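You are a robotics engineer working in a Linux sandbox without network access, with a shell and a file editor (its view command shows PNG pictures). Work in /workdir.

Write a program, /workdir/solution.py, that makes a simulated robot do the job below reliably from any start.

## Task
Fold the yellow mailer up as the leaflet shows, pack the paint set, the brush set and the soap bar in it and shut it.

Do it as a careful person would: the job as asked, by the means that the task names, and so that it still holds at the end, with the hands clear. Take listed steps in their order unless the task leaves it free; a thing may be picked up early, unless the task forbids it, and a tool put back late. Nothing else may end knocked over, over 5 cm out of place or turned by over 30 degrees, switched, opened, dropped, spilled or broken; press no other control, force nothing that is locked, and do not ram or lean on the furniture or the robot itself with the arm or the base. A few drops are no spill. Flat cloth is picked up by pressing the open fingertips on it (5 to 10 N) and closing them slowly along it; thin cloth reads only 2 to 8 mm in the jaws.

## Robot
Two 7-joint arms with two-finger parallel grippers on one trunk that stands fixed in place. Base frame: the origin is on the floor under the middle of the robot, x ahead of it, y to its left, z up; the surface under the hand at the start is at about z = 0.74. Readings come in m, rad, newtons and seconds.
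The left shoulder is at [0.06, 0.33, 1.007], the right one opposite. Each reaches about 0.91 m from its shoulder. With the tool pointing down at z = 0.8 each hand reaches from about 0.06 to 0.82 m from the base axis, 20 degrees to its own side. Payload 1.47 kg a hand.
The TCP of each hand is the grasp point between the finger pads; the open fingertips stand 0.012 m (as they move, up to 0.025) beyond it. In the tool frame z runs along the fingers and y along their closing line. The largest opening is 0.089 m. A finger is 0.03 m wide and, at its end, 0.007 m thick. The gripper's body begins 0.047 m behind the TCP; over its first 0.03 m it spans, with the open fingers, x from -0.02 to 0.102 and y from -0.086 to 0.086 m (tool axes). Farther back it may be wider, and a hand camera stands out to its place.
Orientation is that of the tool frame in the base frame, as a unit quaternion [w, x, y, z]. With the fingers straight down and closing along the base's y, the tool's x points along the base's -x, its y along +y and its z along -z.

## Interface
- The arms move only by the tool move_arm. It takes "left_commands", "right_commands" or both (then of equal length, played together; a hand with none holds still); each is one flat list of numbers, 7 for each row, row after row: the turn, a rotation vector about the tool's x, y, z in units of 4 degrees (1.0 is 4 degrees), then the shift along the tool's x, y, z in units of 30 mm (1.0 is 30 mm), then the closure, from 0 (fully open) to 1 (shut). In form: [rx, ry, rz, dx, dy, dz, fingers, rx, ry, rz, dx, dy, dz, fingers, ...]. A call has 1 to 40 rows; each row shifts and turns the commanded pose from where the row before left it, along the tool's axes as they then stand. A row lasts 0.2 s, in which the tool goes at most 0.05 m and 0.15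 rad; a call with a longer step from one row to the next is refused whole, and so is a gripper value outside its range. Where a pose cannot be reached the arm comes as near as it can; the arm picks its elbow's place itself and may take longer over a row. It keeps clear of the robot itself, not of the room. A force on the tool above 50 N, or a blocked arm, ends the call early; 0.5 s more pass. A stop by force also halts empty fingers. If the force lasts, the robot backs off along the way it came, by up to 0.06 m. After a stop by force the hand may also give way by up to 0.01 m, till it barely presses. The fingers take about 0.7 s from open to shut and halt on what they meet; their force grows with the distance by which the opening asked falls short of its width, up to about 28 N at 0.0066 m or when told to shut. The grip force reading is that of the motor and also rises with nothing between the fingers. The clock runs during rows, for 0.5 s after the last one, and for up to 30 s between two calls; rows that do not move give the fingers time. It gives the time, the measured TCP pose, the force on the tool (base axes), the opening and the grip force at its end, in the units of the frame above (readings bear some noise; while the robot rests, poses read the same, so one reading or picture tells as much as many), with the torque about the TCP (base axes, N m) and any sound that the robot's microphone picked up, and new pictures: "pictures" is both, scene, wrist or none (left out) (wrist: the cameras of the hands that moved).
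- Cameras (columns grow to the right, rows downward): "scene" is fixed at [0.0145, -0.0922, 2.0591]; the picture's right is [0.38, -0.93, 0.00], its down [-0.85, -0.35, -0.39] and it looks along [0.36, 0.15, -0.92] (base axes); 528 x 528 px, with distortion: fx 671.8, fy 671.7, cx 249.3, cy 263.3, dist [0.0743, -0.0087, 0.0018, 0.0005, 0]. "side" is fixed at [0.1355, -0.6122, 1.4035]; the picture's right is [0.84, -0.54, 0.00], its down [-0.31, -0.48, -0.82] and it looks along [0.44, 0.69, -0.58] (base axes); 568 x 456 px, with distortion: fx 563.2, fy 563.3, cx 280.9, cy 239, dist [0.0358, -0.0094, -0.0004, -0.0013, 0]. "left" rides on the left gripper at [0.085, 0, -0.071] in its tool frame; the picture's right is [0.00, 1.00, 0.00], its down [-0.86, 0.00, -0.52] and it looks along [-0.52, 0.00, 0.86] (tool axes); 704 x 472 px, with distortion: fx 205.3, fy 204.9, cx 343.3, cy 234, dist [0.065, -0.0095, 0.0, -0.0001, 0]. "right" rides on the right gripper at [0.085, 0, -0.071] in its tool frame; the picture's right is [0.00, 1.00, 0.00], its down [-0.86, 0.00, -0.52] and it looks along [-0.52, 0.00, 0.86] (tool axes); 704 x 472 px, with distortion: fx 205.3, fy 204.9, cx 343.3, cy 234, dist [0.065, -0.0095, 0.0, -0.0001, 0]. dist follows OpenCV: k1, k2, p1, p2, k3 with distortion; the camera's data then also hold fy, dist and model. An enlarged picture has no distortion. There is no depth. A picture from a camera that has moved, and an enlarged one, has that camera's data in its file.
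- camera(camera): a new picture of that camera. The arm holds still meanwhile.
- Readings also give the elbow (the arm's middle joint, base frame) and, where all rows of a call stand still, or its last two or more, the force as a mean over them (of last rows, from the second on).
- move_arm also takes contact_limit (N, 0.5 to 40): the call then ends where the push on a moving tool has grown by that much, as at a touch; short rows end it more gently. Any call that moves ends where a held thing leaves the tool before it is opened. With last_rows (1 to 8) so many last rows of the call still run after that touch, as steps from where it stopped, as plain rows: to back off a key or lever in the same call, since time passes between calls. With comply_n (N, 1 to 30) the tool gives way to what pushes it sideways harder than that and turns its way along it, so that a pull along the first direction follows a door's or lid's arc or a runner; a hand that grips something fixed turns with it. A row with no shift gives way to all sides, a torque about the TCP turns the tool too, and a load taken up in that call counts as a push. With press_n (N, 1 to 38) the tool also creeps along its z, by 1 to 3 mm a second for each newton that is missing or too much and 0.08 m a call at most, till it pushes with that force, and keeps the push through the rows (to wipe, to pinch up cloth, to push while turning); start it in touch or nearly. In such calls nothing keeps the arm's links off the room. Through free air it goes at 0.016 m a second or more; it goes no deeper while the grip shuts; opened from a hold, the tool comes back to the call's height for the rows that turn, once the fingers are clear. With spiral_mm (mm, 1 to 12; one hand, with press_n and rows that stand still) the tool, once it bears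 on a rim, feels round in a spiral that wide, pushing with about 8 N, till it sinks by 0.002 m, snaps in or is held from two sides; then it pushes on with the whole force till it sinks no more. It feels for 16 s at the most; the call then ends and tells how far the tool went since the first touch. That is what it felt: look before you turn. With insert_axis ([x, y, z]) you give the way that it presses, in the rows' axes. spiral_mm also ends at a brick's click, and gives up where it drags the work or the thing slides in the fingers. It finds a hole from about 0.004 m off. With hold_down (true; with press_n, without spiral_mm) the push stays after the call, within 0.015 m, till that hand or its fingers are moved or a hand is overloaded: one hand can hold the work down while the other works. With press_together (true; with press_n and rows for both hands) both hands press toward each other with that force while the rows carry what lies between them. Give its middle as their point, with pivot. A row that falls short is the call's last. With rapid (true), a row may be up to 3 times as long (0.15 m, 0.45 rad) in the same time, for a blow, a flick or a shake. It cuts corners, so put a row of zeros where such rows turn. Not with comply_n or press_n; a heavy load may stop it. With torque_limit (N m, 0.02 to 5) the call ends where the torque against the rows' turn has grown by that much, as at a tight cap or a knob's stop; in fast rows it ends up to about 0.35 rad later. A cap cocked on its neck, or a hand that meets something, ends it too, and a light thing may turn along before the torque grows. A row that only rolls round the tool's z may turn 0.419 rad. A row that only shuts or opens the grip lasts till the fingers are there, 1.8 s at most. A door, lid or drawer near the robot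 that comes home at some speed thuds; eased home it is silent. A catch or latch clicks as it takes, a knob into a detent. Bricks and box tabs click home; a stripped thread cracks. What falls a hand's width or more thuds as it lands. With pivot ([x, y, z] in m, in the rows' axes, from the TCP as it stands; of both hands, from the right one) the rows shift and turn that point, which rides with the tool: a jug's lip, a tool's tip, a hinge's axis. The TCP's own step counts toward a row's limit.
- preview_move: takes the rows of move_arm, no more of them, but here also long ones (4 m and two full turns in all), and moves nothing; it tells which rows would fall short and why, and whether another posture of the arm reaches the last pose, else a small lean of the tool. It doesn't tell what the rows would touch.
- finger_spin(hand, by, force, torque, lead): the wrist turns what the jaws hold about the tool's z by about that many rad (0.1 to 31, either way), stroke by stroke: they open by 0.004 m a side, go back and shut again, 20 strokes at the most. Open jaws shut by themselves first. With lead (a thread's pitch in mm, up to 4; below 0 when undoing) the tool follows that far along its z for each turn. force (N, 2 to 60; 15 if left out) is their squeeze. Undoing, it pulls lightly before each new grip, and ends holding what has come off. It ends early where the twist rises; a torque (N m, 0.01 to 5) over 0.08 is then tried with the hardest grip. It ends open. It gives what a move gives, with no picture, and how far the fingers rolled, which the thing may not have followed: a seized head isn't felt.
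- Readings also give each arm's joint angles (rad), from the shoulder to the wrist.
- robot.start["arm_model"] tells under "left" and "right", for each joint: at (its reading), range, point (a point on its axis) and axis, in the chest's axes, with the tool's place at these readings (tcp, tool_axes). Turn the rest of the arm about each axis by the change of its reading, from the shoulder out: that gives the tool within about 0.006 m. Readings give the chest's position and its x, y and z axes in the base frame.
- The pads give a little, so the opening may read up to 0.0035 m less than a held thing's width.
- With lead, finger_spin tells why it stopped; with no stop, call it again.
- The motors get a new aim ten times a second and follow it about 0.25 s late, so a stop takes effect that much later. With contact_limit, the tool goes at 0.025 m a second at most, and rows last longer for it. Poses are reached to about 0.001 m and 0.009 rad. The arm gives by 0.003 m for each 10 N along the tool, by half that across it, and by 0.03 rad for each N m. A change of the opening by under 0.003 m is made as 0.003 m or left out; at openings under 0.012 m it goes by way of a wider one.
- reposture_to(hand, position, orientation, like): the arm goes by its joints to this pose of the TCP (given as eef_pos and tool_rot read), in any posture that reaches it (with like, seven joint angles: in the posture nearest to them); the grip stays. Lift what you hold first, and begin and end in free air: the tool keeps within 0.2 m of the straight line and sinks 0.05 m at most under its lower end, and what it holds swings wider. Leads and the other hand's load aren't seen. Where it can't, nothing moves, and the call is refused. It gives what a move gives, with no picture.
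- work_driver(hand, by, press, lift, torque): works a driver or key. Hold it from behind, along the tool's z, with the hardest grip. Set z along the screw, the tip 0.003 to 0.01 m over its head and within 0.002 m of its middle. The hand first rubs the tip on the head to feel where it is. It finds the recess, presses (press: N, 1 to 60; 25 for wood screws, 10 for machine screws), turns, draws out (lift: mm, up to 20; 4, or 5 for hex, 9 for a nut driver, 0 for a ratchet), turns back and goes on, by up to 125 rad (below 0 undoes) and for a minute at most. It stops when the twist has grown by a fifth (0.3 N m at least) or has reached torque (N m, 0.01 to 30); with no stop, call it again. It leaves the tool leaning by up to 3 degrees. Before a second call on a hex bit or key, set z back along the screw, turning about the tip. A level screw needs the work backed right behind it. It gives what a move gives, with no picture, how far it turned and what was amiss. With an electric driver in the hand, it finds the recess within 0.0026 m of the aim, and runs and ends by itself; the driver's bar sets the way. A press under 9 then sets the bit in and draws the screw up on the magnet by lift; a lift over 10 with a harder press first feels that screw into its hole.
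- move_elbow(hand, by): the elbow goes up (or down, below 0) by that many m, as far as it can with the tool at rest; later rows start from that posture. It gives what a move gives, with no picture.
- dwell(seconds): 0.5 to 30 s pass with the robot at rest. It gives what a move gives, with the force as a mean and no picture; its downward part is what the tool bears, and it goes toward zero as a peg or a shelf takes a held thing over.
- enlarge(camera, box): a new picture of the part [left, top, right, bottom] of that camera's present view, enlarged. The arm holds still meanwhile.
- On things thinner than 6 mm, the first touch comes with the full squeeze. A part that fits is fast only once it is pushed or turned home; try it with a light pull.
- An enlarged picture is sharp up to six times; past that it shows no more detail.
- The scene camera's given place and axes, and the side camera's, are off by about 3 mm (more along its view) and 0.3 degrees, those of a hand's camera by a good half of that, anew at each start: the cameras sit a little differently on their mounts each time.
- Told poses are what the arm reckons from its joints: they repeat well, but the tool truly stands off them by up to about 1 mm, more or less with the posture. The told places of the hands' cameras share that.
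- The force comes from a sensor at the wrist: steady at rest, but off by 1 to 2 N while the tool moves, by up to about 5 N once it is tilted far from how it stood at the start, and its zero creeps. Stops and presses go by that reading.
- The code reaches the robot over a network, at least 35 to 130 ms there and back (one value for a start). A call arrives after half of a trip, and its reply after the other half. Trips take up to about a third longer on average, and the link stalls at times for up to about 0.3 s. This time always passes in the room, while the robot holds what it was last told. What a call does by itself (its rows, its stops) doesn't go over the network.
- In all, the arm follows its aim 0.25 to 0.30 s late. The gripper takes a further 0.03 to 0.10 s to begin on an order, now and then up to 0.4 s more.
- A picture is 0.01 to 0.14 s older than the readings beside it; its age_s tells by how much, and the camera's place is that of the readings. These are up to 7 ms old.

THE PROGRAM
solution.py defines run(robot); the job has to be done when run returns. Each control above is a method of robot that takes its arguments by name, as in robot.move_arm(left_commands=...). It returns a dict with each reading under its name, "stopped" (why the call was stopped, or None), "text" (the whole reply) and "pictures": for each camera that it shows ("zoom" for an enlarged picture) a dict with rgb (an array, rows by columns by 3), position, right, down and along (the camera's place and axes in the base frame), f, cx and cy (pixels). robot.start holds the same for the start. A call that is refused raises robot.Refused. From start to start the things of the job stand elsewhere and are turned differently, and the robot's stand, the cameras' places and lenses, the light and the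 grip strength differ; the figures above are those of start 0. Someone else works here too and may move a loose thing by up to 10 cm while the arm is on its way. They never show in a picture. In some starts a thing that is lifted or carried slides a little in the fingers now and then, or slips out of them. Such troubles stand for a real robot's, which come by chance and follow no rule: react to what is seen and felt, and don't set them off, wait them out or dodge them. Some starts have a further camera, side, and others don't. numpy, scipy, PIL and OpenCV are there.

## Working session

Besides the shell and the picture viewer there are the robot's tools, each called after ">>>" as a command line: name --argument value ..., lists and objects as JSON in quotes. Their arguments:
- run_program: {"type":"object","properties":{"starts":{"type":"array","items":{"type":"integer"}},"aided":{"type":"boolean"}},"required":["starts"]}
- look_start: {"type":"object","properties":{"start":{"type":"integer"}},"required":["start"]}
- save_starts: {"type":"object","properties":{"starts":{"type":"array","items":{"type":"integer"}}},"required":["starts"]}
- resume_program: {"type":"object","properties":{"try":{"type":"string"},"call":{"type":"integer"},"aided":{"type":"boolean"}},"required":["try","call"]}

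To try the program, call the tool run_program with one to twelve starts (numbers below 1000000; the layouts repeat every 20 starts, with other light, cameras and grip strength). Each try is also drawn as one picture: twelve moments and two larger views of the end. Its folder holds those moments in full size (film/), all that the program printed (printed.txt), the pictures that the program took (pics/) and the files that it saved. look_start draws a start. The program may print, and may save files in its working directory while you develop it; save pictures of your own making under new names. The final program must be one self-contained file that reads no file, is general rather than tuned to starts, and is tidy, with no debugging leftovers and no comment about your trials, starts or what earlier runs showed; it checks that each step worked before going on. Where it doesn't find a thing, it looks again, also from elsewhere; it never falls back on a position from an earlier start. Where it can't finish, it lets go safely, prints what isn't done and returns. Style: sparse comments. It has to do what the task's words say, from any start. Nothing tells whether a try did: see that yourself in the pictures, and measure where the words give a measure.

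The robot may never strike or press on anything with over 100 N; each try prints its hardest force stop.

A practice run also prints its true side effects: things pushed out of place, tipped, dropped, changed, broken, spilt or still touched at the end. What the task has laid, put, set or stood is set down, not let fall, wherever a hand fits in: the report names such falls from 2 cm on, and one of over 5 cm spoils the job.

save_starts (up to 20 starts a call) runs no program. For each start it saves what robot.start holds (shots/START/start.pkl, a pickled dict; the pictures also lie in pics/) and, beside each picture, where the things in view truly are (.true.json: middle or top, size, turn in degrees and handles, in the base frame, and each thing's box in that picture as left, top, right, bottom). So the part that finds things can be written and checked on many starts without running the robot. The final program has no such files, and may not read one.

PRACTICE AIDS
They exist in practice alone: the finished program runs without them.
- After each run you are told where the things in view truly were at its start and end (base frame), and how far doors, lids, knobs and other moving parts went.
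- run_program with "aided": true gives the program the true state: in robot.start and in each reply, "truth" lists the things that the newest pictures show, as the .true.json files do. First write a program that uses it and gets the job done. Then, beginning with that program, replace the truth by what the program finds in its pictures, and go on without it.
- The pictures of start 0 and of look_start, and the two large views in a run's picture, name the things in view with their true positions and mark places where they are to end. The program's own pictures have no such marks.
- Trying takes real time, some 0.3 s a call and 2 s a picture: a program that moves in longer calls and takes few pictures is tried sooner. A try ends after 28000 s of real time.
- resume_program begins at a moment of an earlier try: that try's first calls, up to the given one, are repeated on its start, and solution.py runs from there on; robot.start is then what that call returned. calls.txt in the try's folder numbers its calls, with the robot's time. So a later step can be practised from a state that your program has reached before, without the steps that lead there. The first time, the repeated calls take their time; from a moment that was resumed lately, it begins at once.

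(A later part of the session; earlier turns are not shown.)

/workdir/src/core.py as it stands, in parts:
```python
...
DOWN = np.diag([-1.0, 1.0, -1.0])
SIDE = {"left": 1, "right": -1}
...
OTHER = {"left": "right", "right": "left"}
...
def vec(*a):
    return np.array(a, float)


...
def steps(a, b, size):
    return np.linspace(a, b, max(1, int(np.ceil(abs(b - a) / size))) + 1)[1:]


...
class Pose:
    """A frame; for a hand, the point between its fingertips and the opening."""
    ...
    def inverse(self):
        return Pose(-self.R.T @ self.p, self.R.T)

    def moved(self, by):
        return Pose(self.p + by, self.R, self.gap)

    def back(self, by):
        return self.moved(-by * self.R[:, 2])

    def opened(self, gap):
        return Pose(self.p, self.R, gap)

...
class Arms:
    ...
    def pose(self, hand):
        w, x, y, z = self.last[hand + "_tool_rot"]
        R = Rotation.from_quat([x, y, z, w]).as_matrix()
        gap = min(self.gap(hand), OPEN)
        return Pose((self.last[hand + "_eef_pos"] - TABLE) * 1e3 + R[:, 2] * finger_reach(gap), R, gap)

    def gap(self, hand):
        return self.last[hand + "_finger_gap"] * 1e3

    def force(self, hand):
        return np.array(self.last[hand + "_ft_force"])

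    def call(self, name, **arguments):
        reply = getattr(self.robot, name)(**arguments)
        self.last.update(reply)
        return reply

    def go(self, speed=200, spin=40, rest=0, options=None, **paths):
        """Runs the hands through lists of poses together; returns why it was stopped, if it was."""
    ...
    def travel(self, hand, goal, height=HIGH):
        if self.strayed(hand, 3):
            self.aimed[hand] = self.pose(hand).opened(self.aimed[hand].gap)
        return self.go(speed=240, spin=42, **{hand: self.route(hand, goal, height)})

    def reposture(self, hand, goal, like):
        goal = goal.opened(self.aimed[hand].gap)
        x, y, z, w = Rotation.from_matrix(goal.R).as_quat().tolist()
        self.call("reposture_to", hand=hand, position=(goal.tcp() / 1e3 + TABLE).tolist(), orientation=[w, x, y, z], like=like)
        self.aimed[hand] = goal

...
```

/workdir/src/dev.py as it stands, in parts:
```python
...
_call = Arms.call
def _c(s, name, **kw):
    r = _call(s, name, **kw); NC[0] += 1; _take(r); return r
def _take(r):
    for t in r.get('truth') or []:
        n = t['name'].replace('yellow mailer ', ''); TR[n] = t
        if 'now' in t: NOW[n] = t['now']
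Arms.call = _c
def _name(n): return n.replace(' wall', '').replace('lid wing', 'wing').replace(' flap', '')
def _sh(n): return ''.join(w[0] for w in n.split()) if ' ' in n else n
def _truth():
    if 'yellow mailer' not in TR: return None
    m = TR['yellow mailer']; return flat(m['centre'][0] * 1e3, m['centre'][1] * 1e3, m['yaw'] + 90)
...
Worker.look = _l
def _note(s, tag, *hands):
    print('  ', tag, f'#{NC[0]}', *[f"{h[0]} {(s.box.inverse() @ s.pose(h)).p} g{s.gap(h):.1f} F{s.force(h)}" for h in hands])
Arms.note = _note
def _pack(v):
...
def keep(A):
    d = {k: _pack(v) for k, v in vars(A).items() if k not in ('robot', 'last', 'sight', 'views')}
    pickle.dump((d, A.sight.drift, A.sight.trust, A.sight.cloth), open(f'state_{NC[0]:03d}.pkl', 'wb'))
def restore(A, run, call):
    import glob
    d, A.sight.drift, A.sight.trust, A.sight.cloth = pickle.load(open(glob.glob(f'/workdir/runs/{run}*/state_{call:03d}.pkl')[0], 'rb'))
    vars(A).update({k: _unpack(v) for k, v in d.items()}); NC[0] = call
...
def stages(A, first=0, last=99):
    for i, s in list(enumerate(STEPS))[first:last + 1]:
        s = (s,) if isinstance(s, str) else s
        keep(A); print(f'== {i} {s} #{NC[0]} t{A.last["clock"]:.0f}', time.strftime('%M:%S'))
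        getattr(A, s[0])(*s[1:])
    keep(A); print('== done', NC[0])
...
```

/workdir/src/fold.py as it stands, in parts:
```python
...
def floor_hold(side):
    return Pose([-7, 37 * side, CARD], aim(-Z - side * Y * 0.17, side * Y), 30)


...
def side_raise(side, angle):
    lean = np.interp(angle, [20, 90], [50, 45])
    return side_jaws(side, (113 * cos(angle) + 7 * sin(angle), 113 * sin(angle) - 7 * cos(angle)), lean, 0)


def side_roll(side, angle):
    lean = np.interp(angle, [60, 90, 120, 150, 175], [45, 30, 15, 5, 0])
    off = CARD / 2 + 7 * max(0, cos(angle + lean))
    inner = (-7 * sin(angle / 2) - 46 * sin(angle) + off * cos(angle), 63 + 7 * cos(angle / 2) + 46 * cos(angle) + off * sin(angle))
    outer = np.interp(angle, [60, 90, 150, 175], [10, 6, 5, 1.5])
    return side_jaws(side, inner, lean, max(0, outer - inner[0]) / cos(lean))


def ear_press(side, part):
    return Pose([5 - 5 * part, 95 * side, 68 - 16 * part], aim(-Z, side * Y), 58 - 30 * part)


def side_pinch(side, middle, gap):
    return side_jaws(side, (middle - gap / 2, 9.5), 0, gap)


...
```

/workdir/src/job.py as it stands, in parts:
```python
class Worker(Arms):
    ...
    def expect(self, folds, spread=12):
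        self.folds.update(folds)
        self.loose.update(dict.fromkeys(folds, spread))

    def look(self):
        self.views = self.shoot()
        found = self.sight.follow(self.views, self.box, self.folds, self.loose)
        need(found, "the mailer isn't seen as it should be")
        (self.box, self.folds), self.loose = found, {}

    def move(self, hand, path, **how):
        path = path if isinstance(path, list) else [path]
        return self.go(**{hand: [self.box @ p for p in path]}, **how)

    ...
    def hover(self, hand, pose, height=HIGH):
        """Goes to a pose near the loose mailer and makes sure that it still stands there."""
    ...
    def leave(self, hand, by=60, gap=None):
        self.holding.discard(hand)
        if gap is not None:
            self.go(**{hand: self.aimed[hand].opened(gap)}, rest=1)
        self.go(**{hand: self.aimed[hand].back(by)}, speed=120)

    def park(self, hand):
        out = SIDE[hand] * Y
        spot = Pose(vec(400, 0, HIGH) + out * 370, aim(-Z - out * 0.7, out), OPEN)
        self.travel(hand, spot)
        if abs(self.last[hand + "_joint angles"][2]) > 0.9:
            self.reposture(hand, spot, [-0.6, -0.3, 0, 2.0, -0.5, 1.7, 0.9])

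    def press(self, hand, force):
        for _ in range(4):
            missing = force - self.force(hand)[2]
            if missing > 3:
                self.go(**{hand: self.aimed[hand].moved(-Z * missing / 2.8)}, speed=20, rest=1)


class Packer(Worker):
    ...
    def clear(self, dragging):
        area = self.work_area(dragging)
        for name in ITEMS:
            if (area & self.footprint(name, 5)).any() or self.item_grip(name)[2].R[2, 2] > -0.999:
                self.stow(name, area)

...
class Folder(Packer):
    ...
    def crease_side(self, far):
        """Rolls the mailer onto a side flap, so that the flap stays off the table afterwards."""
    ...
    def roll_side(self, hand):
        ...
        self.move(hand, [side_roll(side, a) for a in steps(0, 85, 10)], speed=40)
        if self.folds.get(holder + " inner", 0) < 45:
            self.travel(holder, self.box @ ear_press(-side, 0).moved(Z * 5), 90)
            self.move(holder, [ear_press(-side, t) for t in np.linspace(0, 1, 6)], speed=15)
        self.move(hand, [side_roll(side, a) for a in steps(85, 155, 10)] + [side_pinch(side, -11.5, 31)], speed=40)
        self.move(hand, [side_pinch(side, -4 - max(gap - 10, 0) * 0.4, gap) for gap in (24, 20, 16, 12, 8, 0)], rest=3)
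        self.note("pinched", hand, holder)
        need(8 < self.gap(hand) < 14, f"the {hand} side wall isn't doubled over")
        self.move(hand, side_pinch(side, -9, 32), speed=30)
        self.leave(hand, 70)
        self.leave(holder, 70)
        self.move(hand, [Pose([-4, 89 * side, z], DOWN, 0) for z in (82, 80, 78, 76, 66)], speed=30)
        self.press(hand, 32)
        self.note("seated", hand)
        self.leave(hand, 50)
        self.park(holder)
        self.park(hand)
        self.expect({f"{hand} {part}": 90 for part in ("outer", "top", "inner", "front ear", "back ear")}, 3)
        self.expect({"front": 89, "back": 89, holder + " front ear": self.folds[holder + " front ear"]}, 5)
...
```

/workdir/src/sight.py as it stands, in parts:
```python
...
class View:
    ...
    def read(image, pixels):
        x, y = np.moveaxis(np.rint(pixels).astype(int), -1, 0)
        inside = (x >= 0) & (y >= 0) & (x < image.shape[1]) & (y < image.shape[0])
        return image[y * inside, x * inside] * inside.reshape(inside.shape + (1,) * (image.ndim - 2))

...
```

```bash
cd /workdir && cat runs/029*/printed.txt | tail -40; echo ------; cat runs/030*/printed.txt | tail -30; echo -----; cat runs/031*/printed.txt | tail -40
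```

```text
 #1 t319 r [418.  -64.2   9.9] e[ 0.   0.3 -0.2] a0.2 F[-0.3  0.8  1.5] T[ 0.6 -0.3  0.2] g32.0 
== low #2 [424.  17.   1.] 0.0 0 fw:84 lbe:76 lfe:80 llw:1 low:0 lwt:1 rbe:90 rfe:90 riw:69 row:89 rwt:91
 #3 t320 r [417.3 -65.9  10.6] e[-0.8  0.2 -0.4] a0.3 F[-0.6  1.4 -0.2] T[ 0.7 -0.8  0. ] g25.5 
== low2 #4 [424.  16.   2.] 0.0 0 fw:85 lbe:75 lfe:80 llw:1 low:0 lwt:1 rbe:89 rfe:89 riw:72 row:89 rwt:91
 #5 t322 r [417.7 -72.4  11. ] e[-0.3 -0.4  0. ] a0.2 F[-0.1 -1.6  0. ] T[ 0.6 -0.2  0. ] g10.9 
[] 6.5
== pinch #6 [424.  17.   2.] 0.0 0 fw:86 lbe:74 lfe:79 llw:1 low:0 lwt:1 rbe:90 rfe:90 riw:109 row:90 rwt:70
 #7 t324 r [417.7 -72.5  10.9] e[-0.3 -0.5  0.4] a0.1 F[-0.7 -1.5  2.4] T[0.1 0.2 0. ] g9.2 
[] 21.8
== pinch0 #8 [424.  17.   1.] 0.0 0 fw:86 lbe:75 lfe:80 llw:1 low:0 lwt:1 rbe:90 rfe:90 riw:110 row:90 rwt:70
 #9 t325 r [417.7 -72.5  13.3] e[-0.3 -0.3 -1.2] a0.5 F[-0.6 -1.  -1.7] T[-1.4 -2.7 -0.6] g9.2 
[]
== lift #10 [424.  17.   3.] 0.0 1 fw:86 lbe:75 lfe:80 llw:1 low:1 lwt:1 rbe:90 rfe:90 riw:110 row:90 rwt:70
 #11 t327 r [418.  -72.5  10.8] e[ 0.  -0.5  4.3] a0.1 F[-5.1 -3.8 12.2] T[-0.8  0.6  0.6] g9.2 
[]
== down #12 [424.  17.   1.] 0.0 0 fw:86 lbe:75 lfe:80 llw:1 low:1 lwt:1 rbe:90 rfe:90 riw:110 row:90 rwt:70
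 #13 t329 r [418.1 -67.   10.2] e[ 0.1  0.  -0.8] a0.0 F[-0.4 -0.1 -0.4] T[ 0.2 -0.5  0. ] g32.3 
[]
== open #14 [424.  17.   1.] 0.0 0 fw:86 lbe:75 lfe:80 llw:1 low:1 lwt:1 rbe:90 rfe:90 riw:107 row:90 rwt:72
taken
------
 #12 t340 r [419.8 -70.   66.1] e[-0.2  1.9  8.1] a0.2 F[-6.  -0.3 17.9] T[ 0.1  1.1 -0.1] g0.0 
[] []
== z58 #13 [424.  18.   1.] 0.0 0 bw:88 fw:88 lbe:74 lfe:79 lid:-0 rfe:90 riw:94 rlw:1 row:90 rwt:85 tf:0
 #14 t341 r [419.8 -69.6  65.4] e[-0.2  2.3 11.4] a0.2 F[-9.5 -1.5 26. ] T[-0.1  1.7 -0.1] g0.0 
[] []
== z54 #15 [424.  18.   1.] 0.0 0 bw:88 fw:88 lbe:74 lfe:79 lid:-0 rfe:90 riw:89 rlw:1 row:90 rwt:92 tf:0
 #16 t342 r [419.1 -71.5 119.9] e[-0.9  0.5 -0.1] a0.1 F[-0.2 -0.2  0. ] T[ 0.2 -0.3  0. ] g0.0 
clock: 342.2
left_eef_pos: [0.4009, 0.2901, 0.9333]
left_tool_rot: [-0.002, 0.708, 0.706, -0.001]
left_ft_force: [-0.3, -0.3, 0.0]
left_torque: [0.04, -0.04, -0.01]
left_finger_gap: 0.0
left_grip_force: 22.8
left_joint angles: [-2.004, 0.66, 2.231, 2.494, -0.557, 1.159, 2.161]
left_elbow: [0.033, 0.4871, 1.2579]
right_eef_pos: [0.4191, -0.0715, 0.8842]
right_tool_rot: [0.001, 0.0, 1.0, 0.0]
right_ft_force: [-0.2, -0.2, 0.0]
right_torque: [0.02, -0.03, 0.0]
right_finger_gap: 0.0
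right_grip_force: 21.4
right_joint angles: [2.056, 0.934, -1.674, 2.194, 0.984, 1.285, 3.056]
right_elbow: [-0.002, -0.1001, 1.1861]
right joints allow a turn about the tool's z of: [0.0, -6.283]
chest position: [-0.0001, 0.0001, 1.0071]
chest axes: [[1.0, 0.0, 0.0], [0.0, 1.0, 0.0], [0.0, 0.0, 1.0]]
 #17 t351 r [340.6 -61.2 180.5] e[-1.4  0.6 -0.1] a0.4 F[-0.3  0.4 -0.5] T[-0.7 -0.6 -0.1] g52.0 
 #18 t353 r [328.8 -58.7 190.4] e[-1.2  1.4  0.3] a0.2 F[-0.1  0.4 -0.6] T[-0.6 -0.4 -0.1] g60.5 
== free #21 [424.  17.   1.] 0.0 0 fw:88 lfe:79 liw:1 llw:1 lwt:1 lid:-0 rfe:90 riw:89 rlw:1 row:90 rwt:91 tf:0
-----
== seated #35 [430.  15.   1.] 4.0 0 fw:89 lbe:90 lfe:90 liw:88 llw:1 low:90 lwt:91 rfe:90 riw:89 row:90 rwt:90
== built #40 [430.  16.   1.] 4.0 0 lbe:90 lfe:90 liw:88 llw:1 low:90 lwt:91 rfe:90 riw:89 rlw:0 row:90 rwt:90
grip paint set 52.0 16.5
weight [-0.2  0.2 -0.8]
 #45 t442 l [436.5  38.   88.3] e[-0.1 -0.6 -0.3] a0.7 F[-0.1 -0.1 -0.8] T[ 0.2 -0.4  0.1] g52.0 
 #46 t444 l [445.7  39.1  42.5] e[-1.8 -0.1  8.9] a0.7 F[ 0.  -0.2 -0.8] T[ 0.2 -0.2 -0.1] g52.0 
 #47 t445 l [445.7  39.8  39.1] e[-1.8  0.7 22.5] a0.8 F[-0.1 -0.2 -0.9] T[ 0.1 -0.3  0.1] g52.0 
None
 #48 t446 l [446.4  39.9  39.6] e[-1.3  0.7 23.3] a0.9 F[-0.2 -0.4 -0.3] T[ 0.5 -0.6  0.2] g58.5 
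 #49 t448 l [422.4  39.  115.2] e[-0.6  1.6 22.9] a0.9 F[-0.1 -0.1 -0.3] T[ 0.2 -0.5  0. ] g58.5 
 #50 t450 l [402.8 381.6 222.1] e[ 3.3  1.8 22.1] a1.3 F[-0.2 -0.2 -0.3] T[ 0.3 -0.4 -0.2] g0.0 
== paint set #51 [ 392. -143.    1.] 0.0 0 bw:90 fw:89 llw:2 lwt:91 lid:0 rfe:90 riw:89 rlw:0 row:90 rwt:90 tf:0
[ 56. 183.   9.] -87.0 0
 #52 t454 l [590.1 178.1  69.2] e[ 0.4  0.2 21.2] a1.2 F[-0.4 -0.1 -0.1] T[ 0.1 -0.6 -0.1] g79.9 
 #53 t455 l [588.8 178.1  29.2] e[-0.9  0.2 21.2] a1.2 F[-0.2 -0.2 -0.2] T[ 0.3 -0.2 -0.1] g79.9 
 #54 t458 l [589.2 177.7  28.7] e[-0.4 -0.2 20.8] a1.0 F[-0.3 -0.1 -0.2] T[ 0.2 -0.5 -0.2] g52.7 
grip soap bar 52.699999999999996 0.1
 #55 t459 l [589.4 177.3  68.1] e[-0.2 -0.6 20.2] a1.0 F[-0.3 -0.2 -0.1] T[ 0.2 -0.5 -0.1] g52.7 
weight [-0.1  0.   0.1]
 #56 t462 l [ 433.4 -123.3  135.4] e[35.  69.2 47. ] a7.7 F[-0.4 -0.2  2.1] T[ 0.   0.1 -0.1] g52.7 
    clock: 461.7|left hand out of reach, approached as far as the arm can: row 10 (row 10: joint 1, 7 at its end (1 is at the shoulder); short by 0.031 m and 0.052 rad)|left joints allow a turn about the tool's z of: [6.109, 0.0]|chest position: [-0.0, -0.0, 1.0068]|chest axes: [[1.0, -0.0001, 0.0], [0. [3.061, -0.878, -1.773, 1.777, -1.15, 1.26, 3.054]
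 #57 t463 l [ 434.1 -124.1  134.6] e[ 25.6  68.7 101.1] a8.6 F[-1.4  3.3 18.3] T[-1.8  7.2 -1.7] g53.7 
    clock: 462.7|left hand out of reach, approached as far as the arm can: row 2 (row 2: joint 1, 7 at its end (1 is at the shoulder); short by 0.012 m and 0.0 rad)|left joints allow a turn about the tool's z of: [6.109, 0.0]|chest position: [-0.0002, 0.0002, 1.0068]|chest axes: [[1.0, 0.0, 0.0003], [0. [3.051, -0.888, -1.77, 1.777, -1.145, 1.248, 3.04]
 #58 t464 l [ 433.4 -124.6  134.4] e[ 24.9  68.3 118.1] a8.8 F[0.  0.5 2.3] T[-0.5  1.1 -0.2] g52.7 stopped in row 3 (left hand): the force on the tool changed by as much as was asked; the commanded pose now li
    clock: 463.8|left joints allow a turn about the tool's z of: [6.109, 0.0]|chest position: [-0.0, -0.0, 1.0068]|chest axes: [[1.0, 0.0, 0.0], [0.0, 1.0, 0.0], [0.0, 0.0, 1.0]]|stopped in row 3 (left hand): the force on the tool changed by as much as was asked; the commanded pose now lies on the row's [3.047, -0.892, -1.765, 1.778, -1.143, 1.244, 3.04]
stopped in row 3 (left hand): the force on the tool changed by as much as was asked; the commanded pose now lies on the row's line, as far along as the tool got
 #59 t465 l [ 434.2 -124.   135.3] e[0.9 0.7 0.9] a0.2 F[ 0.  -0.2  2.6] T[ 0.3  0.8 -0.1] g61.9 
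 #60 t466 l [ 417.1 -121.2  211.9] e[ 1.  -0.  -0.5] a0.2 F[-0.1 -0.2 -0.3] T[ 0.2 -0.4  0. ] g61.9 
== soap bar #62 [ 343. -256.    1.] 10.0 0 bw:90 fw:89 llw:2 lwt:91 lid:1 rfe:90 riw:89 rlw:0 row:90 rwt:90 tf:-0
[318.6 384.5   9. ] 148.0 0
grip brush set 29.9 18.7
weight [0.2 0.  0. ]
 #67 t480 r [ 318.  -260.1   83.9] e[-0.6  0.2  1. ] a0.3 F[-0.2  0.1  0.5] T[-0.1 -0.5  0.1] g29.9 
 #68 t482 r [ 317.3 -259.4   29.5] e[-1.4  0.9  1.6] a0.3 F[-0.3 -0.3  0.4] T[ 0.3 -0.5  0. ] g29.9 
 #69 t483 r [ 318.5 -259.    12.4] e[-0.2  1.3  1.5] a0.3 F[-0.1 -0.1  0.6] T[ 0.1 -0.4  0.1] g29.9 
None
 #70 t485 r [ 318.4 -259.3   12.7] e[-0.3  0.9  1.8] a0.2 F[-0.3 -0.1  0.3] T[ 0.  -0.5  0. ] g36.0 
 #71 t486 r [ 329.9 -257.5   92.2] e[-1.1  0.6  2.4] a0.3 F[-0.2 -0.1  0.4] T[ 0.1 -0.2 -0.1] g36.0 
== brush set #73 [ 283. -211. -677.] -20.0 90 
[ 50. -35.   8.] -80.0 0
```

```bash
cd /workdir && ls runs/036*/ runs/036*/film; cat /tmp/v.py; cat /tmp/m.py | head -80
```

```text
runs/036_start0/:
calls.txt
film
film.png
look_005.pkl
look_043.pkl
look_051.pkl
look_055.pkl
look_071.pkl
look_090.pkl
look_094.pkl
look_113.pkl
look_117.pkl
look_136.pkl
look_140.pkl
look_152.pkl
look_182.pkl
pics
printed.txt
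solution.py
state_000.pkl
state_005.pkl
state_055.pkl
state_071.pkl
state_090.pkl
state_113.pkl
state_136.pkl

runs/036_start0/film:
00_0s.png
01_25s.png
02_48s.png
03_83s.png
04_102s.png
05_120s.png
06_168s.png
07_224s.png
08_265s.png
09_310s.png
10_369s.png
11_393s.png
import pickle,json,time
exec(open('/workdir/src/core.py').read()+open('/workdir/src/fold.py').read()+open('/workdir/src/sight.py').read())
np.set_printoptions(precision=1,suppress=True,linewidth=200)
def start(s):
    st=pickle.load(open(f'/workdir/shots/{s}/start.pkl','rb')); T={}
    for c in ('scene','left','right','side'):
        for t in json.load(open(f'/workdir/shots/{s}/pics/000_{c}.true.json'))['things']: T[t['name']]=t
    return st,T
def tp(t,add=0): return flat(t['centre'][0]*1e3,t['centre'][1]*1e3,t['yaw']+add)
import sys; sys.path.insert(0,'/workdir/dev')
import model as M
exec(open('/workdir/src/core.py').read()+open('/workdir/src/fold.py').read())
```

```bash
cd /workdir && python3 - <<'E'
import re
s=open('src/dev.py').read()
s=s.replace('''def _note(s, tag, *hands):
    print('  ', tag, f'#{NC[0]}', *[f"{h[0]} {(s.box.inverse() @ s.pose(h)).p} g{s.gap(h):.1f} F{s.force(h)}" for h in hands])
''','''PEEK = [False]
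def _note(s, tag, *hands):
    more = []
    if PEEK[0]:
        NOW.clear(); s.call('camera', camera='scene')
        for h in hands[:1]: s.call('camera', camera=h)
        t = _truth(); more = [t and vec(*t.p[:2], t.heading), ' '.join(f'{_sh(_name(n))}:{a:.0f}' for n, a in sorted(NOW.items()) if abs(a) > 2), s.last.get('sound') or '']; keep(s)
    print('  ', tag, f'#{NC[0]}', *[f"{h[0]} {(s.box.inverse() @ s.pose(h)).p} g{s.gap(h):.1f} F{s.force(h)}" for h in hands], *more)
''')
s=s.replace('''def _c(s, name, **kw):
    r = _call(s, name, **kw); NC[0] += 1; _take(r); return r''','''def _c(s, name, **kw):
    r = _call(s, name, **kw); NC[0] += 1; _take(r)
    for l in r.get('text', '').split('\\n'):
        if re.search('sound|click|thud|crack|heard', l): print(f' #{NC[0]} SOUND', l[:150])
    return r''')
open('src/dev.py','w').write(s)
E
./mk <<'E'
def trial(A):
    restore(A,'036_start0',136); PEEK[0]=True
    self=A; hand='right'; side, holder = SIDE[hand], OTHER[hand]
    self.crease_side(hand)
    self.hover(holder, floor_hold(-side).back(80), 100)
    self.move(holder, floor_hold(-side).back(10), speed=80)
    self.move(holder, floor_hold(-side), speed=25)
    self.press(holder, 18)
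    first = side_raise(side, 10).moved(side * Y * 30)
    self.go(**{hand: self.aimed[hand].opened(0)})
    self.reposture(hand, self.box @ first.moved(Z * 150 + side * Y * 30), [-1.6, 1.3, 1.2, 2.45, -0.7, 0.7, -2.9])
    self.move(hand, first.moved(Z * 25))
    self.move(hand, [first] + [side_raise(side, a) for a in np.arange(10, 91, 10)], speed=70)
    self.move(hand, [side_roll(side, a) for a in steps(0, 85, 10)], speed=40)
    self.note('85', hand, holder)
    self.travel(holder, self.box @ ear_press(-side, 0).moved(Z * 5), 90)
    self.move(holder, [ear_press(-side, t) for t in np.linspace(0, 1, 6)], speed=15)
    self.note('earpress', hand, holder)
    self.move(hand, [side_roll(side, a) for a in steps(85, 155, 10)] + [side_pinch(side, -11.5, 31)], speed=40)
    self.note('low', hand, holder)
    self.move(hand, [side_pinch(side, -4 - max(gap - 10, 0) * 0.4, gap) for gap in (24, 20, 16, 12, 8, 0)], rest=3)
    self.note("pinched", hand, holder)
    for d in (3,6,9,12,15):
        self.move(hand, side_pinch(side,-4,0).moved(-Z*d), speed=15, rest=1)
        self.note(f"down{d}", hand)
        if self.force(hand)[2]>28: break
E
```

```text
(no output)
```

>>> resume_program --try "036_start0" --call 136 --aided true

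```text
start 0: the program ran to its end; ended at 368 s after 53 calls; force stops 0; side effects: kit box left front ear is still touched; kit box left back ear is still touched; kit box right side is still touched; kit box right inner is still touched; picture: runs/037_start0/film.png
truly, at the start (base frame, m): yellow mailer middle [0.45, 0.025, 0.741], turned -92.0 degrees; paint set middle [0.398, 0.343, 0.749], turned -175.0 degrees; yellow mailer inside top [0.454, 0.025, 0.743], turned -92.0 degrees; brush set middle [0.649, -0.24, 0.748], turned -14.0 degrees; soap bar middle [0.6, 0.2, 0.749], turned 167.0 degrees; yellow mailer left wall top middle [0.454, 0.185, 0.741], turned to 0.0 degrees (shut 90.0, open 0.0); yellow mailer left inner wall middle [0.455, 0.219, 0.741], turned to 0.0 degrees (shut 90.0, open 0.0); yellow mailer left outer wall middle [0.453, 0.15, 0.741], turned to 0.0 degrees (shut 90.0, open 0.0); yellow mailer left front ear middle [0.361, 0.145, 0.741], turned to -0.0 degrees (shut 90.0, open 0.0); yellow mailer right front ear middle [0.354, -0.09, 0.741], turned to -0.0 degrees (shut 90.0, open 0.0); yellow mailer right outer wall middle [0.446, -0.1, 0.741], turned to 0.0 degrees (shut 90.0, open 0.0); yellow mailer right wall top middle [0.445, -0.135, 0.741], turned to 0.0 degrees (shut 90.0, open 0.0); yellow mailer right inner wall middle [0.444, -0.169, 0.741], turned to 0.0 degrees (shut 90.0, open 0.0); yellow mailer left back ear middle [0.545, 0.14, 0.741], turned to 0.0 degrees (shut 90.0, open 0.0); yellow mailer front wall middle [0.357, 0.028, 0.741], turned to 0.0 degrees (shut 90.0, open 0.0); yellow mailer right back ear middle [0.538, -0.095, 0.741], turned to 0.0 degrees (shut 90.0, open 0.0)
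truly, at the end (base frame, m): yellow mailer middle [0.472, 0.001, 0.741], turned -90.0 degrees; paint set middle [0.354, 0.41, 0.749], turned 180.0 degrees; yellow mailer inside top [0.476, 0.001, 0.743], turned -90.0 degrees; brush set middle [0.471, -0.41, 0.748], turned -180.0 degrees; soap bar middle [0.471, 0.45, 0.749], turned -180.0 degrees; yellow mailer right inner wall middle [0.472, -0.086, 0.776], turned to 110.6 degrees (shut 90.0, open 0.0); yellow mailer right outer wall middle [0.472, -0.092, 0.773], turned to 90.1 degrees (shut 90.0, open 0.0); yellow mailer right front ear middle [0.434, -0.089, 0.775], turned to 89.7 degrees (shut 90.0, open 0.0); yellow mailer right wall top middle [0.472, -0.089, 0.806], turned to 69.5 degrees (shut 90.0, open 0.0); yellow mailer right back ear middle [0.509, -0.089, 0.774], turned to 89.7 degrees (shut 90.0, open 0.0); yellow mailer left front ear middle [0.434, 0.095, 0.775], turned to 82.6 degrees (shut 90.0, open 0.0); yellow mailer left back ear middle [0.509, 0.094, 0.774], turned to 84.1 degrees (shut 90.0, open 0.0); yellow mailer left outer wall middle [0.472, 0.126, 0.742], turned to 0.1 degrees (shut 90.0, open 0.0); yellow mailer left lid wing middle [0.545, 0.107, 0.865], turned to 0.2 degrees (shut 90.0, open 0.0); yellow mailer left wall top middle [0.472, 0.161, 0.742], turned to -0.0 degrees (shut 90.0, open 0.0); yellow mailer front wall middle [0.407, 0.001, 0.772], turned to 83.1 degrees (shut 90.0, open 0.0)
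truly, parts that move: yellow mailer left wall top turns from 90 (shut) to 0 (open) degrees: 0 at the start, 0 to 0 on the way, -0 at the end; yellow mailer left inner wall turns from 90 (shut) to 0 (open) degrees: 0 at the start, 0 to 0 on the way, -0 at the end; yellow mailer left outer wall turns from 90 (shut) to 0 (open) degrees: 0 at the start, 0 to 0.8 on the way, 0.1 at the end; yellow mailer left front ear turns from 90 (shut) to 0 (open) degrees: -0 at the start, -0.1 to 149.7 on the way, 82.6 at the end; yellow mailer right front ear turns from 90 (shut) to 0 (open) degrees: -0 at the start, -0.2 to 150.1 on the way, 89.7 at the end; yellow mailer right outer wall turns from 90 (shut) to 0 (open) degrees: 0 at the start, 0 to 92.8 on the way, 90.1 at the end; yellow mailer right wall top turns from 90 (shut) to 0 (open) degrees: 0 at the start, 0 to 69.9 on the way, 69.5 at the end; yellow mailer right inner wall turns from 90 (shut) to 0 (open) degrees: 0 at the start, 0 to 110.9 on the way, 110.6 at the end
  look #140 0.91 [470.2   0.5   0.1] err [-0.8  0.5  0.1]  back:72 front:80/83 lbe:83/87 lfe:82 rbe:84 rfe:83
  look #152 0.88 [470.6  -0.3  -0. ] err [-0.4  0.7 -0. ]  back:71 front:80/83 lbe:83/87 lfe:82 rbe:83 rfe:82
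   85 #164 r [ -6.1 -71.5  57.8] g68.0 F[-0.2 -0.8  2.3] l [-5.2 36.7  5. ] g30.9 F[-4.7  3.1 15.5] [471.  -1.   0.] back:72 front:78 lbe:83 lfe:82 rbe:104 rfe:103 ri:27 ro:93 rt:51 
   earpress #168 r [ -6.1 -71.8  57.2] g67.7 F[ 0.2 -1.7  1.1] l [ 2.2 94.7 56.5] g26.9 F[-0.1  0.5  5.9] [471.  -1.   0.] lbe:84 lfe:82 rbe:101 rfe:99 ri:27 ro:92 rt:54 
   low #171 r [ -6.  -81.8  11.1] g29.6 F[-0.5 -0.2  2.3] l [ 1.3 94.7 55.1] g26.9 F[-0.4  0.6  4.1] [471.  -1.   0.] front:82 lbe:83 lfe:82 rbe:89 rfe:89 ri:90 ro:89 rt:70 
   pinched #174 r [ -5.7 -88.6  10.8] g9.2 F[-0.8  2.5  1.9] l [ 1.1 94.4 55. ] g26.9 F[ 0.  -0.3  3.6] [472.   1.   0.] front:83 lbe:84 lfe:83 rbe:90 rfe:90 ri:111 ro:90 rt:69 
   down3 #177 r [ -5.7 -88.6  10.8] g9.2 F[-2.  -0.6  6.8] [472.   1.   0.] front:83 lbe:84 lfe:83 rbe:90 rfe:90 ri:111 ro:90 rt:69 
   down6 #180 r [ -5.7 -88.6  10.8] g9.2 F[-1.8 -1.3 12.2] [472.   1.   0.] front:83 lbe:84 lfe:83 rbe:90 rfe:90 ri:111 ro:90 rt:69 
   down9 #183 r [ -5.7 -88.6  10.8] g9.2 F[-3.3 -3.7 18.4] [472.   1.   0.] front:83 lbe:84 lfe:83 rbe:90 rfe:90 ri:111 ro:90 rt:69 
 #184 t367 r [464.8 -88.8  10.8] e[ 0.2  0.5 12.5] a0.2 F[-4.9 -6.1 24.6] g9.2 
   down12 #186 r [ -5.7 -88.5  10.8] g9.2 F[-4.9 -6.1 24.6] [472.   1.   0.] front:83 lbe:84 lfe:83 rbe:90 rfe:90 ri:111 ro:90 rt:69 
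   down15 #189 r [ -5.7 -88.6  10.8] g9.2 F[-6.5 -8.1 30.7] [472.   1.   0.] front:83 lbe:84 lfe:83 rbe:90 rfe:90 ri:111 ro:90 rt:70
```

View /workdir/runs/036_start0/film/10_369s.png

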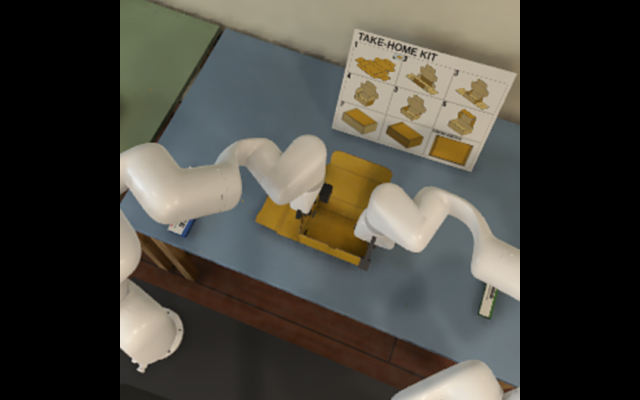

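```bash
cd /workdir; sed -n '1,200p' runs/030*/solution.py | tail -45 | cut -c1-220; echo ....; tail -50 runs/031*/solution.py | cut -c1-240; cat runs/030*/printed.txt | head -20; grep -n "pinch\|seated\|open" runs/031*/printed.txt
```

```text
            rows = {h + "_commands": [x for a, b in zip(t, t[1:]) for x in self.row(a, b)] for h, t in part.items()}
            stopped = self.call("move_arm", **rows, **(options or {}))["stopped"]
            for h, t in part.items():
                self.aimed[h] = t[-1]
            self.log(paths, stopped)
            if not stopped:
                done += 40
                continue
            for h in part:
                self.aimed[h] = self.pose(h)
            lost = re.search(r"row (\d+) \((\w+) hand\): the held thing left", stopped)
            if not lost and options and "contact_limit" in options and "passed its limit" not in stopped:
                return stopped
            if not lost or lost[2] in self.holding:
                raise Trouble(stopped)
            # Resting fingers that come off the card also count as a lost hold.
            done += int(lost[1]) - 1
            for h, t in trail.items():
                t[done] = self.aimed[h]
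        return None

    def log(self, hands, stopped):
        pass

    @staticmethod
    def row(a, b):
        rv = np.degrees(Rotation.from_matrix(a.R.T @ b.R).as_rotvec()) / 4
        shift = a.R.T @ (b.tcp() - a.tcp()) / 30
        return [float(x) for x in (*rv, *shift, np.clip(1 - b.gap / OPEN, 0, 1))]

    @staticmethod
    def roll_of(hand, pose, wrist=0.0):
        """The roll about the fingers, counted so that the last joint is near the given angle."""
        roll = bearing(-(swing(pose.R[:, 2]).T @ pose.R)[:, 0])
        middle = bearing(pose.back(270).p - vec(60, 330 * SIDE[hand], 0)) + (178 + np.degrees(wrist)) * SIDE[hand]
        return middle + wrap(roll - middle)

    def route(self, hand, goal, height):
        """Poses up to a safe height, over to above the goal and down to it."""
        a = self.aimed[hand]
        goal = goal.opened(a.gap) if goal.gap is None else goal
        p, q = (vec(*t.p[:2], max(t.p[2], height)) for t in (a, goal))
        r0, r1 = self.roll_of(hand, a, self.last[hand + "_joint angles"][6]), self.roll_of(hand, goal)
        path = [Pose(p, a.R, a.gap)]
        for t in steps(0, 1, 1 / (1 + abs(r1 - r0) // 45)):
....
    print('==', tag, f'#{NC[0]}', c, m['yaw'] + 90, m['tilt'], ' '.join(f"{sh(n)}:{t['now']:.0f}" for n, t in sorted(TR.items()) if 'now' in t))
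    return flat(c[0], c[1], m['yaw'] + 90)
def keep(arms, name, **more):
    pickle.dump(dict(aimed={h: (p.p, p.R, p.gap) for h, p in arms.aimed.items()}, n=NC[0], **{k: (v.p, v.R, v.gap) if isinstance(v, Pose) else v for k, v in more.items()}), open(f'/workdir/state_{name}.pkl', 'wb'))
    print('kept', name, 'at call', NC[0])
def _note(s, tag, *hands):
    if hands: print('  ', tag, *[f"{h[0]} {(s.box.inverse() @ s.pose(h)).p} g{s.gap(h):.1f} F{s.force(h)}" for h in hands], *[l for l in s.last['text'].split('\n') if re.search('sound|click|heard|thud', l)])
    if NOTE[0]: truth(s, tag, NOTE[0])
NOTE = ['scene']; Arms.note = _note
def item(name):
    t = TR[name]; c = (np.array(t['centre']) - TABLE) * 1e3
    return flat(c[0], c[1], t['yaw'])
def run(robot):
    A = Folder(robot)
    try: trial(A)
    except Trouble as e: print('TROUBLE', e); truth(A, 'end', 'scene')
def pick(A, hand, name, width):
    it = item(name); k = SIDE[hand]
    cam = it.R[:, 0] * np.sign(it.R[:, 0] @ vec(1, .6 * k, 0))
    g = Pose(it.p + Z * 8, aim(-Z, cam), width + 24)
    A.travel(hand, g.back(40), 130); A.go(**{hand: g}, speed=60); F = A.force(hand)
    A.go(**{hand: g.opened(width - 3)}, rest=4); print('grip', name, A.gap(hand), A.last[hand + '_grip_force'])
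    A.go(**{hand: A.aimed[hand].back(40)}, rest=3); print('weight', A.force(hand) - F)
def shove(A, hand, name, width, to):
    pick(A, hand, name, width)
    d = Pose(vec(*to, 8.5), A.aimed[hand].R, width - 3)
    A.travel(hand, d.back(15), 50); A.go(**{hand: d}, speed=40, rest=1)
    A.leave(hand, 80, width + 20)
def trial(A):
    A.box = truth(A, 'start')
    shove(A, 'left', 'paint set', 52, (580, 420)); A.park('left')
    A.take_front('right', 88); A.crease_side('right'); A.leave('right', 60, 30)
    A.box = truth(A, 'paddled')
    A.roll_side('left', True)
    A.park('left'); A.park('right')
    A.box = truth(A, 'built', 'side,scene')
    for name, w, hand, u, v, tilt in (('paint set', 52, 'left', 22, 22, 18), ('soap bar', 56, 'left', 21, -49, 18), ('brush set', 30, 'right', -26, 0, -9)):
        k = SIDE[hand]
        if name == 'soap bar': TR[name] = dict(TR[name], yaw=TR[name]['yaw'] + 90)
        pick(A, hand, name, w)
        R = turn(-Y, tilt) @ aim(-Z, k * Y)
        d = Pose(vec(u + 8 * -sin(tilt), v, CARD + 8 * cos(tilt) + w / 2 * sin(abs(tilt))), R, w - 3)
        VERB[0] = True
        A.travel(hand, A.box @ d.moved(Z * 70 - X * max(u, 0) * .5), 110)
        A.move(hand, d.moved(Z * 15), speed=60)
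        print(A.move(hand, d.moved(-Z * 2), speed=25, options=dict(contact_limit=4)))
        A.go(**{hand: A.aimed[hand].opened(w + 6)}, rest=2)
        A.leave(hand, 80); VERB[0] = False
        A.park(hand)
        A.box = truth(A, name, 'scene'); t = TR[name]; print(A.box.inverse() @ ((np.array(t['centre']) - TABLE) * 1e3), t['yaw'], t['tilt'])
 #1 t331 r [417.2 -66.3  81. ] e[-1.   1.1  0.6] a0.0 F[-0.2 -0.2 -0.3] T[ 0.3 -0.2 -0.1] g32.3 
== out #2 [424.  17.   1.] 0.0 0 lbe:75 lfe:80 llw:1 low:1 lwt:1 lid:-0 rfe:90 riw:106 rlw:1 row:90 rwt:73
 #3 t332 l [422.5 111.8 112.1] e[-0.3 -0.6 -1.2] a0.1 F[-0.3 -0.3 -0.6] T[ 0.6 -0.4 -0.2] g27.2 
 #4 t334 l [400.6 290.1 168.9] e[ 0.7  0.1 -1.1] a0.2 F[-0.2 -0.3 -0.4] T[ 0.3 -0.4  0. ] g0.0 
== holder off #6 [424.  17.   1.] 0.0 0 bw:86 fw:85 lbe:74 lfe:79 lid:-0 rfe:90 riw:106 rlw:1 row:90 rwt:73 tf:0
 #7 t335 r [419.4 -71.4  80.4] e[-0.6  0.6  0.4] a0.0 F[-0.2  0.1 -0.1] T[-0.2 -0.3  0. ] g0.0 
 #8 t337 r [420.  -71.3  67.4] e[0.  0.7 1.4] a0.0 F[-1.   0.1  2.6] T[ 0.3 -0.6  0.1] g0.0 
[] []
== z66 #9 [424.  18.   1.] 0.0 0 bw:84 fw:84 lbe:74 lfe:79 lid:-0 rfe:90 riw:103 rlw:1 row:90 rwt:76 tf:0
 #10 t338 r [419.6 -70.8  66.8] e[-0.4  1.2  4.8] a0.2 F[-2.2 -0.6  9.8] T[ 0.3 -0.1  0.1] g0.0 
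[] []
== z62 #11 [424.  18.   1.] 0.0 0 bw:84 fw:84 lbe:74 lfe:79 lid:-0 rfe:90 riw:99 rlw:1 row:90 rwt:80 tf:0
 #12 t340 r [419.8 -70.   66.1] e[-0.2  1.9  8.1] a0.2 F[-6.  -0.3 17.9] T[ 0.1  1.1 -0.1] g0.0 
[] []
== z58 #13 [424.  18.   1.] 0.0 0 bw:88 fw:88 lbe:74 lfe:79 lid:-0 rfe:90 riw:94 rlw:1 row:90 rwt:85 tf:0
 #14 t341 r [419.8 -69.6  65.4] e[-0.2  2.3 11.4] a0.2 F[-9.5 -1.5 26. ] T[-0.1  1.7 -0.1] g0.0 
[] []
== z54 #15 [424.  18.   1.] 0.0 0 bw:88 fw:88 lbe:74 lfe:79 lid:-0 rfe:90 riw:89 rlw:1 row:90 rwt:92 tf:0
 #16 t342 r [419.1 -71.5 119.9] e[-0.9  0.5 -0.1] a0.1 F[-0.2 -0.2  0. ] T[ 0.2 -0.3  0. ] g0.0 
clock: 342.2
5:   pinched l [-6.8 87.  13.4] g10.9 F[-2.4 -4.2  6.7]
6:== pinched #28 [430.  16.   1.] 4.0 0 bw:86 fw:88 lbe:90 lfe:90 liw:108 low:90 lwt:72 rfe:90 riw:89 row:90 rwt:90
8:   seated l [-3.6 87.2 65.2] g0.0 F[-13.5   1.4  34.5]
9:== seated #35 [430.  15.   1.] 4.0 0 fw:89 lbe:90 lfe:90 liw:88 llw:1 low:90 lwt:91 rfe:90 riw:89 row:90 rwt:90
```

```bash
cd /workdir && sed -i 's/f.{_sh(_name(n))}:{a:.0f}. for n, a in sorted(NOW.items()) if abs(a) > 2)/f"{_sh(_name(n))}:{a:.1f}" for n, a in sorted(NOW.items()) if abs(a) > 2)/' src/dev.py && grep -n "a:.1f" src/dev.py | cut -c1-120
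./mk <<'E'
def trial(A):
    restore(A,'037_start0',168); PEEK[0]=True
    self=A; hand='right'; side, holder = SIDE[hand], OTHER[hand]
    self.press(holder, 15)
    self.note('earpress', holder)
    self.move(hand, [side_roll(side, a) for a in steps(85, 155, 10)], speed=40)
    self.note('155', hand, holder)
    self.move(hand, [side_pinch(side, -11.5, 31)], speed=40)
    self.note('low', hand, holder)
    self.move(hand, [side_pinch(side, -4 - max(gap - 10, 0) * 0.4, gap) for gap in (24, 20, 16, 12, 8, 0)], rest=3)
    self.note("pinched", hand, holder)
    self.move(hand, side_pinch(side, -4.5, 13), speed=30, rest=3)
    self.note("13", hand)
    self.move(hand, side_pinch(side, -9, 32), speed=30, rest=2)
    self.note("open", hand)
E
```

```text
12:            print(f" #{NC[0]} t{s.last['clock']:.0f} {h[0]} {m.p} e{e} a{ea:.1f} F{s.force(h)} g{s.gap(h):.1f} {(stop
48:        t = _truth(); more = [t and vec(*t.p[:2], t.heading), ' '.join(f"{_sh(_name(n))}:{a:.1f}" for n, a in sorted(
```

>>> resume_program --try "037_start0" --call 168 --aided true

```text
start 0: the program ran to its end; ended at 370 s after 21 calls; force stops 0; side effects: kit box left front ear is still touched; kit box left back ear is still touched; kit box right inner is still touched; kit box left dust is still touched; picture: runs/038_start0/film.png
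truly, at the start (base frame, m): yellow mailer middle [0.45, 0.025, 0.741], turned -92.0 degrees; paint set middle [0.398, 0.343, 0.749], turned -175.0 degrees; yellow mailer inside top [0.454, 0.025, 0.743], turned -92.0 degrees; brush set middle [0.649, -0.24, 0.748], turned -14.0 degrees; soap bar middle [0.6, 0.2, 0.749], turned 167.0 degrees; yellow mailer left wall top middle [0.454, 0.185, 0.741], turned to 0.0 degrees (shut 90.0, open 0.0); yellow mailer left inner wall middle [0.455, 0.219, 0.741], turned to 0.0 degrees (shut 90.0, open 0.0); yellow mailer left outer wall middle [0.453, 0.15, 0.741], turned to 0.0 degrees (shut 90.0, open 0.0); yellow mailer left front ear middle [0.361, 0.145, 0.741], turned to -0.0 degrees (shut 90.0, open 0.0); yellow mailer right front ear middle [0.354, -0.09, 0.741], turned to -0.0 degrees (shut 90.0, open 0.0); yellow mailer right outer wall middle [0.446, -0.1, 0.741], turned to 0.0 degrees (shut 90.0, open 0.0); yellow mailer right wall top middle [0.445, -0.135, 0.741], turned to 0.0 degrees (shut 90.0, open 0.0); yellow mailer right inner wall middle [0.444, -0.169, 0.741], turned to 0.0 degrees (shut 90.0, open 0.0); yellow mailer left back ear middle [0.545, 0.14, 0.741], turned to 0.0 degrees (shut 90.0, open 0.0); yellow mailer front wall middle [0.357, 0.028, 0.741], turned to 0.0 degrees (shut 90.0, open 0.0); yellow mailer right back ear middle [0.538, -0.095, 0.741], turned to 0.0 degrees (shut 90.0, open 0.0)
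truly, at the end (base frame, m): yellow mailer middle [0.472, 0.0, 0.742], turned -90.0 degrees; paint set middle [0.354, 0.41, 0.749], turned 180.0 degrees; yellow mailer inside top [0.476, 0.0, 0.743], turned -90.0 degrees; brush set middle [0.471, -0.41, 0.748], turned -180.0 degrees; yellow mailer right inner wall middle [0.472, -0.087, 0.776], turned to 109.5 degrees (shut 90.0, open 0.0); yellow mailer right outer wall middle [0.472, -0.094, 0.773], turned to 89.9 degrees (shut 90.0, open 0.0); yellow mailer right front ear middle [0.439, -0.091, 0.771], turned to 89.6 degrees (shut 90.0, open 0.0); yellow mailer right wall top middle [0.472, -0.091, 0.806], turned to 69.3 degrees (shut 90.0, open 0.0); yellow mailer right back ear middle [0.506, -0.091, 0.771], turned to 89.6 degrees (shut 90.0, open 0.0); yellow mailer left back ear middle [0.506, 0.092, 0.771], turned to 85.1 degrees (shut 90.0, open 0.0); yellow mailer left front ear middle [0.439, 0.092, 0.771], turned to 84.1 degrees (shut 90.0, open 0.0); yellow mailer left outer wall middle [0.472, 0.125, 0.742], turned to 0.2 degrees (shut 90.0, open 0.0); yellow mailer left lid wing middle [0.538, 0.105, 0.865], turned to -0.7 degrees (shut 90.0, open 0.0); yellow mailer left wall top middle [0.472, 0.159, 0.742], turned to -0.0 degrees (shut 90.0, open 0.0); yellow mailer front wall middle [0.411, -0.001, 0.773], turned to 91.3 degrees (shut 90.0, open 0.0); yellow mailer back wall middle [0.533, 0.0, 0.773], turned to 91.2 degrees (shut 90.0, open 0.0)
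truly, parts that move: yellow mailer left wall top turns from 90 (shut) to 0 (open) degrees: 0 at the start, 0 to 0 on the way, -0 at the end; yellow mailer left inner wall turns from 90 (shut) to 0 (open) degrees: 0 at the start, 0 to 0 on the way, -0 at the end; yellow mailer left outer wall turns from 90 (shut) to 0 (open) degrees: 0 at the start, 0 to 0.2 on the way, 0.2 at the end; yellow mailer left front ear turns from 90 (shut) to 0 (open) degrees: -0 at the start, -0 to 84.1 on the way, 84.1 at the end; yellow mailer right front ear turns from 90 (shut) to 0 (open) degrees: -0 at the start, -0 to 103.1 on the way, 89.6 at the end; yellow mailer right outer wall turns from 90 (shut) to 0 (open) degrees: 0 at the start, 0 to 92.9 on the way, 89.9 at the end; yellow mailer right wall top turns from 90 (shut) to 0 (open) degrees: 0 at the start, 0 to 99.1 on the way, 69.3 at the end; yellow mailer right inner wall turns from 90 (shut) to 0 (open) degrees: 0 at the start, 0 to 110.4 on the way, 109.5 at the end
   earpress #174 l [ 2.8 93.3 46.6] g28.6 F[-1.2  0.8 10.7] [472.  -1.   0.] lbe:84.7 lfe:83.5 rbe:90.0 rfe:90.0 ri:25.9 ro:90.4 rt:55.6 
   155 #177 r [ -5.9 -81.5  24.6] g31.6 F[-0.1  1.3  2.5] l [ 3.1 93.4 46.3] g27.9 F[-1.5  0.3 10. ] [472.  -1.   0.] front:91.2 lbe:84.7 lfe:83.5 rbe:89.9 rfe:89.9 ri:52.1 ro:90.3 rt:99.1 
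   low #180 r [ -6.2 -81.1  10.9] g31.6 F[-0.9  1.7  1.1] l [ 3.  93.4 46.3] g27.9 F[-1.3  0.1  9.8] [472.  -1.   0.] back:91.0 front:91.2 lbe:84.7 lfe:83.4 rbe:89.8 rfe:89.8 ri:59.4 ro:90.2 rt:98.6 
   pinched #183 r [ -5.7 -90.   12.3] g9.2 F[-0.7 -2.   5.1] l [ 3.3 93.4 46.2] g27.9 F[-1.1  0.3  9.5] [472.   0.   0.] back:91.2 front:91.3 lbe:85.2 lfe:84.1 rbe:89.6 rfe:89.6 ri:110.4 ro:90.0 rt:69.7 
   13 #186 r [ -6.  -89.4  11.2] g13.6 F[-0.2  0.1 -0.1] [472.   0.   0.] back:91.2 front:91.3 lbe:85.1 lfe:84.1 rbe:89.6 rfe:89.6 ri:109.5 ro:89.9 rt:69.3 
   open #189 r [ -5.9 -84.4  10.6] g32.3 F[-0.3  0.4  0.1] [472.   0.   0.] back:91.2 front:91.3 lbe:85.1 lfe:84.1 rbe:89.6 rfe:89.6 ri:109.5 ro:89.9 rt:69.3
```

```bash
cd /workdir && python3 - <<'E'
s=open('src/job.py').read()
s=s.replace('''            self.move(holder, [ear_press(-side, t) for t in np.linspace(0, 1, 6)], speed=15)
''','''            self.move(holder, [ear_press(-side, t) for t in np.linspace(0, 1, 6)], speed=15)
            self.press(holder, 14)
''')
s=s.replace('''        self.move(hand, side_pinch(side, -9, 32), speed=30)
        self.leave(hand, 70)
''','''        self.move(hand, side_pinch(side, -4.5, 13), speed=30, rest=1)
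        self.move(hand, side_pinch(side, -9, 32), speed=30)
        self.leave(hand, 70)
''')
open('src/job.py','w').write(s)
E
./mk <<'E'
def trial(A):
    restore(A,'038_start0',189)
    self=A; hand='right'; side, holder = SIDE[hand], OTHER[hand]
    self.leave(hand, 70)
    self.leave(holder, 70)
    self.move(hand, [Pose([-4, 89 * side, z], DOWN, 0) for z in (82, 80, 78, 76, 66)], speed=30)
    self.press(hand, 32)
    self.note("seated", hand)
    self.leave(hand, 50)
    self.park(holder)
    self.park(hand)
    self.expect({f"{hand} {part}": 90 for part in ("outer", "top", "inner", "front ear", "back ear")}, 3)
    self.expect({"front": 89, "back": 89, holder + " front ear": self.folds[holder + " front ear"]}, 5)
    self.look()
    stages(A,7)
E
```

```text
(no output)
```

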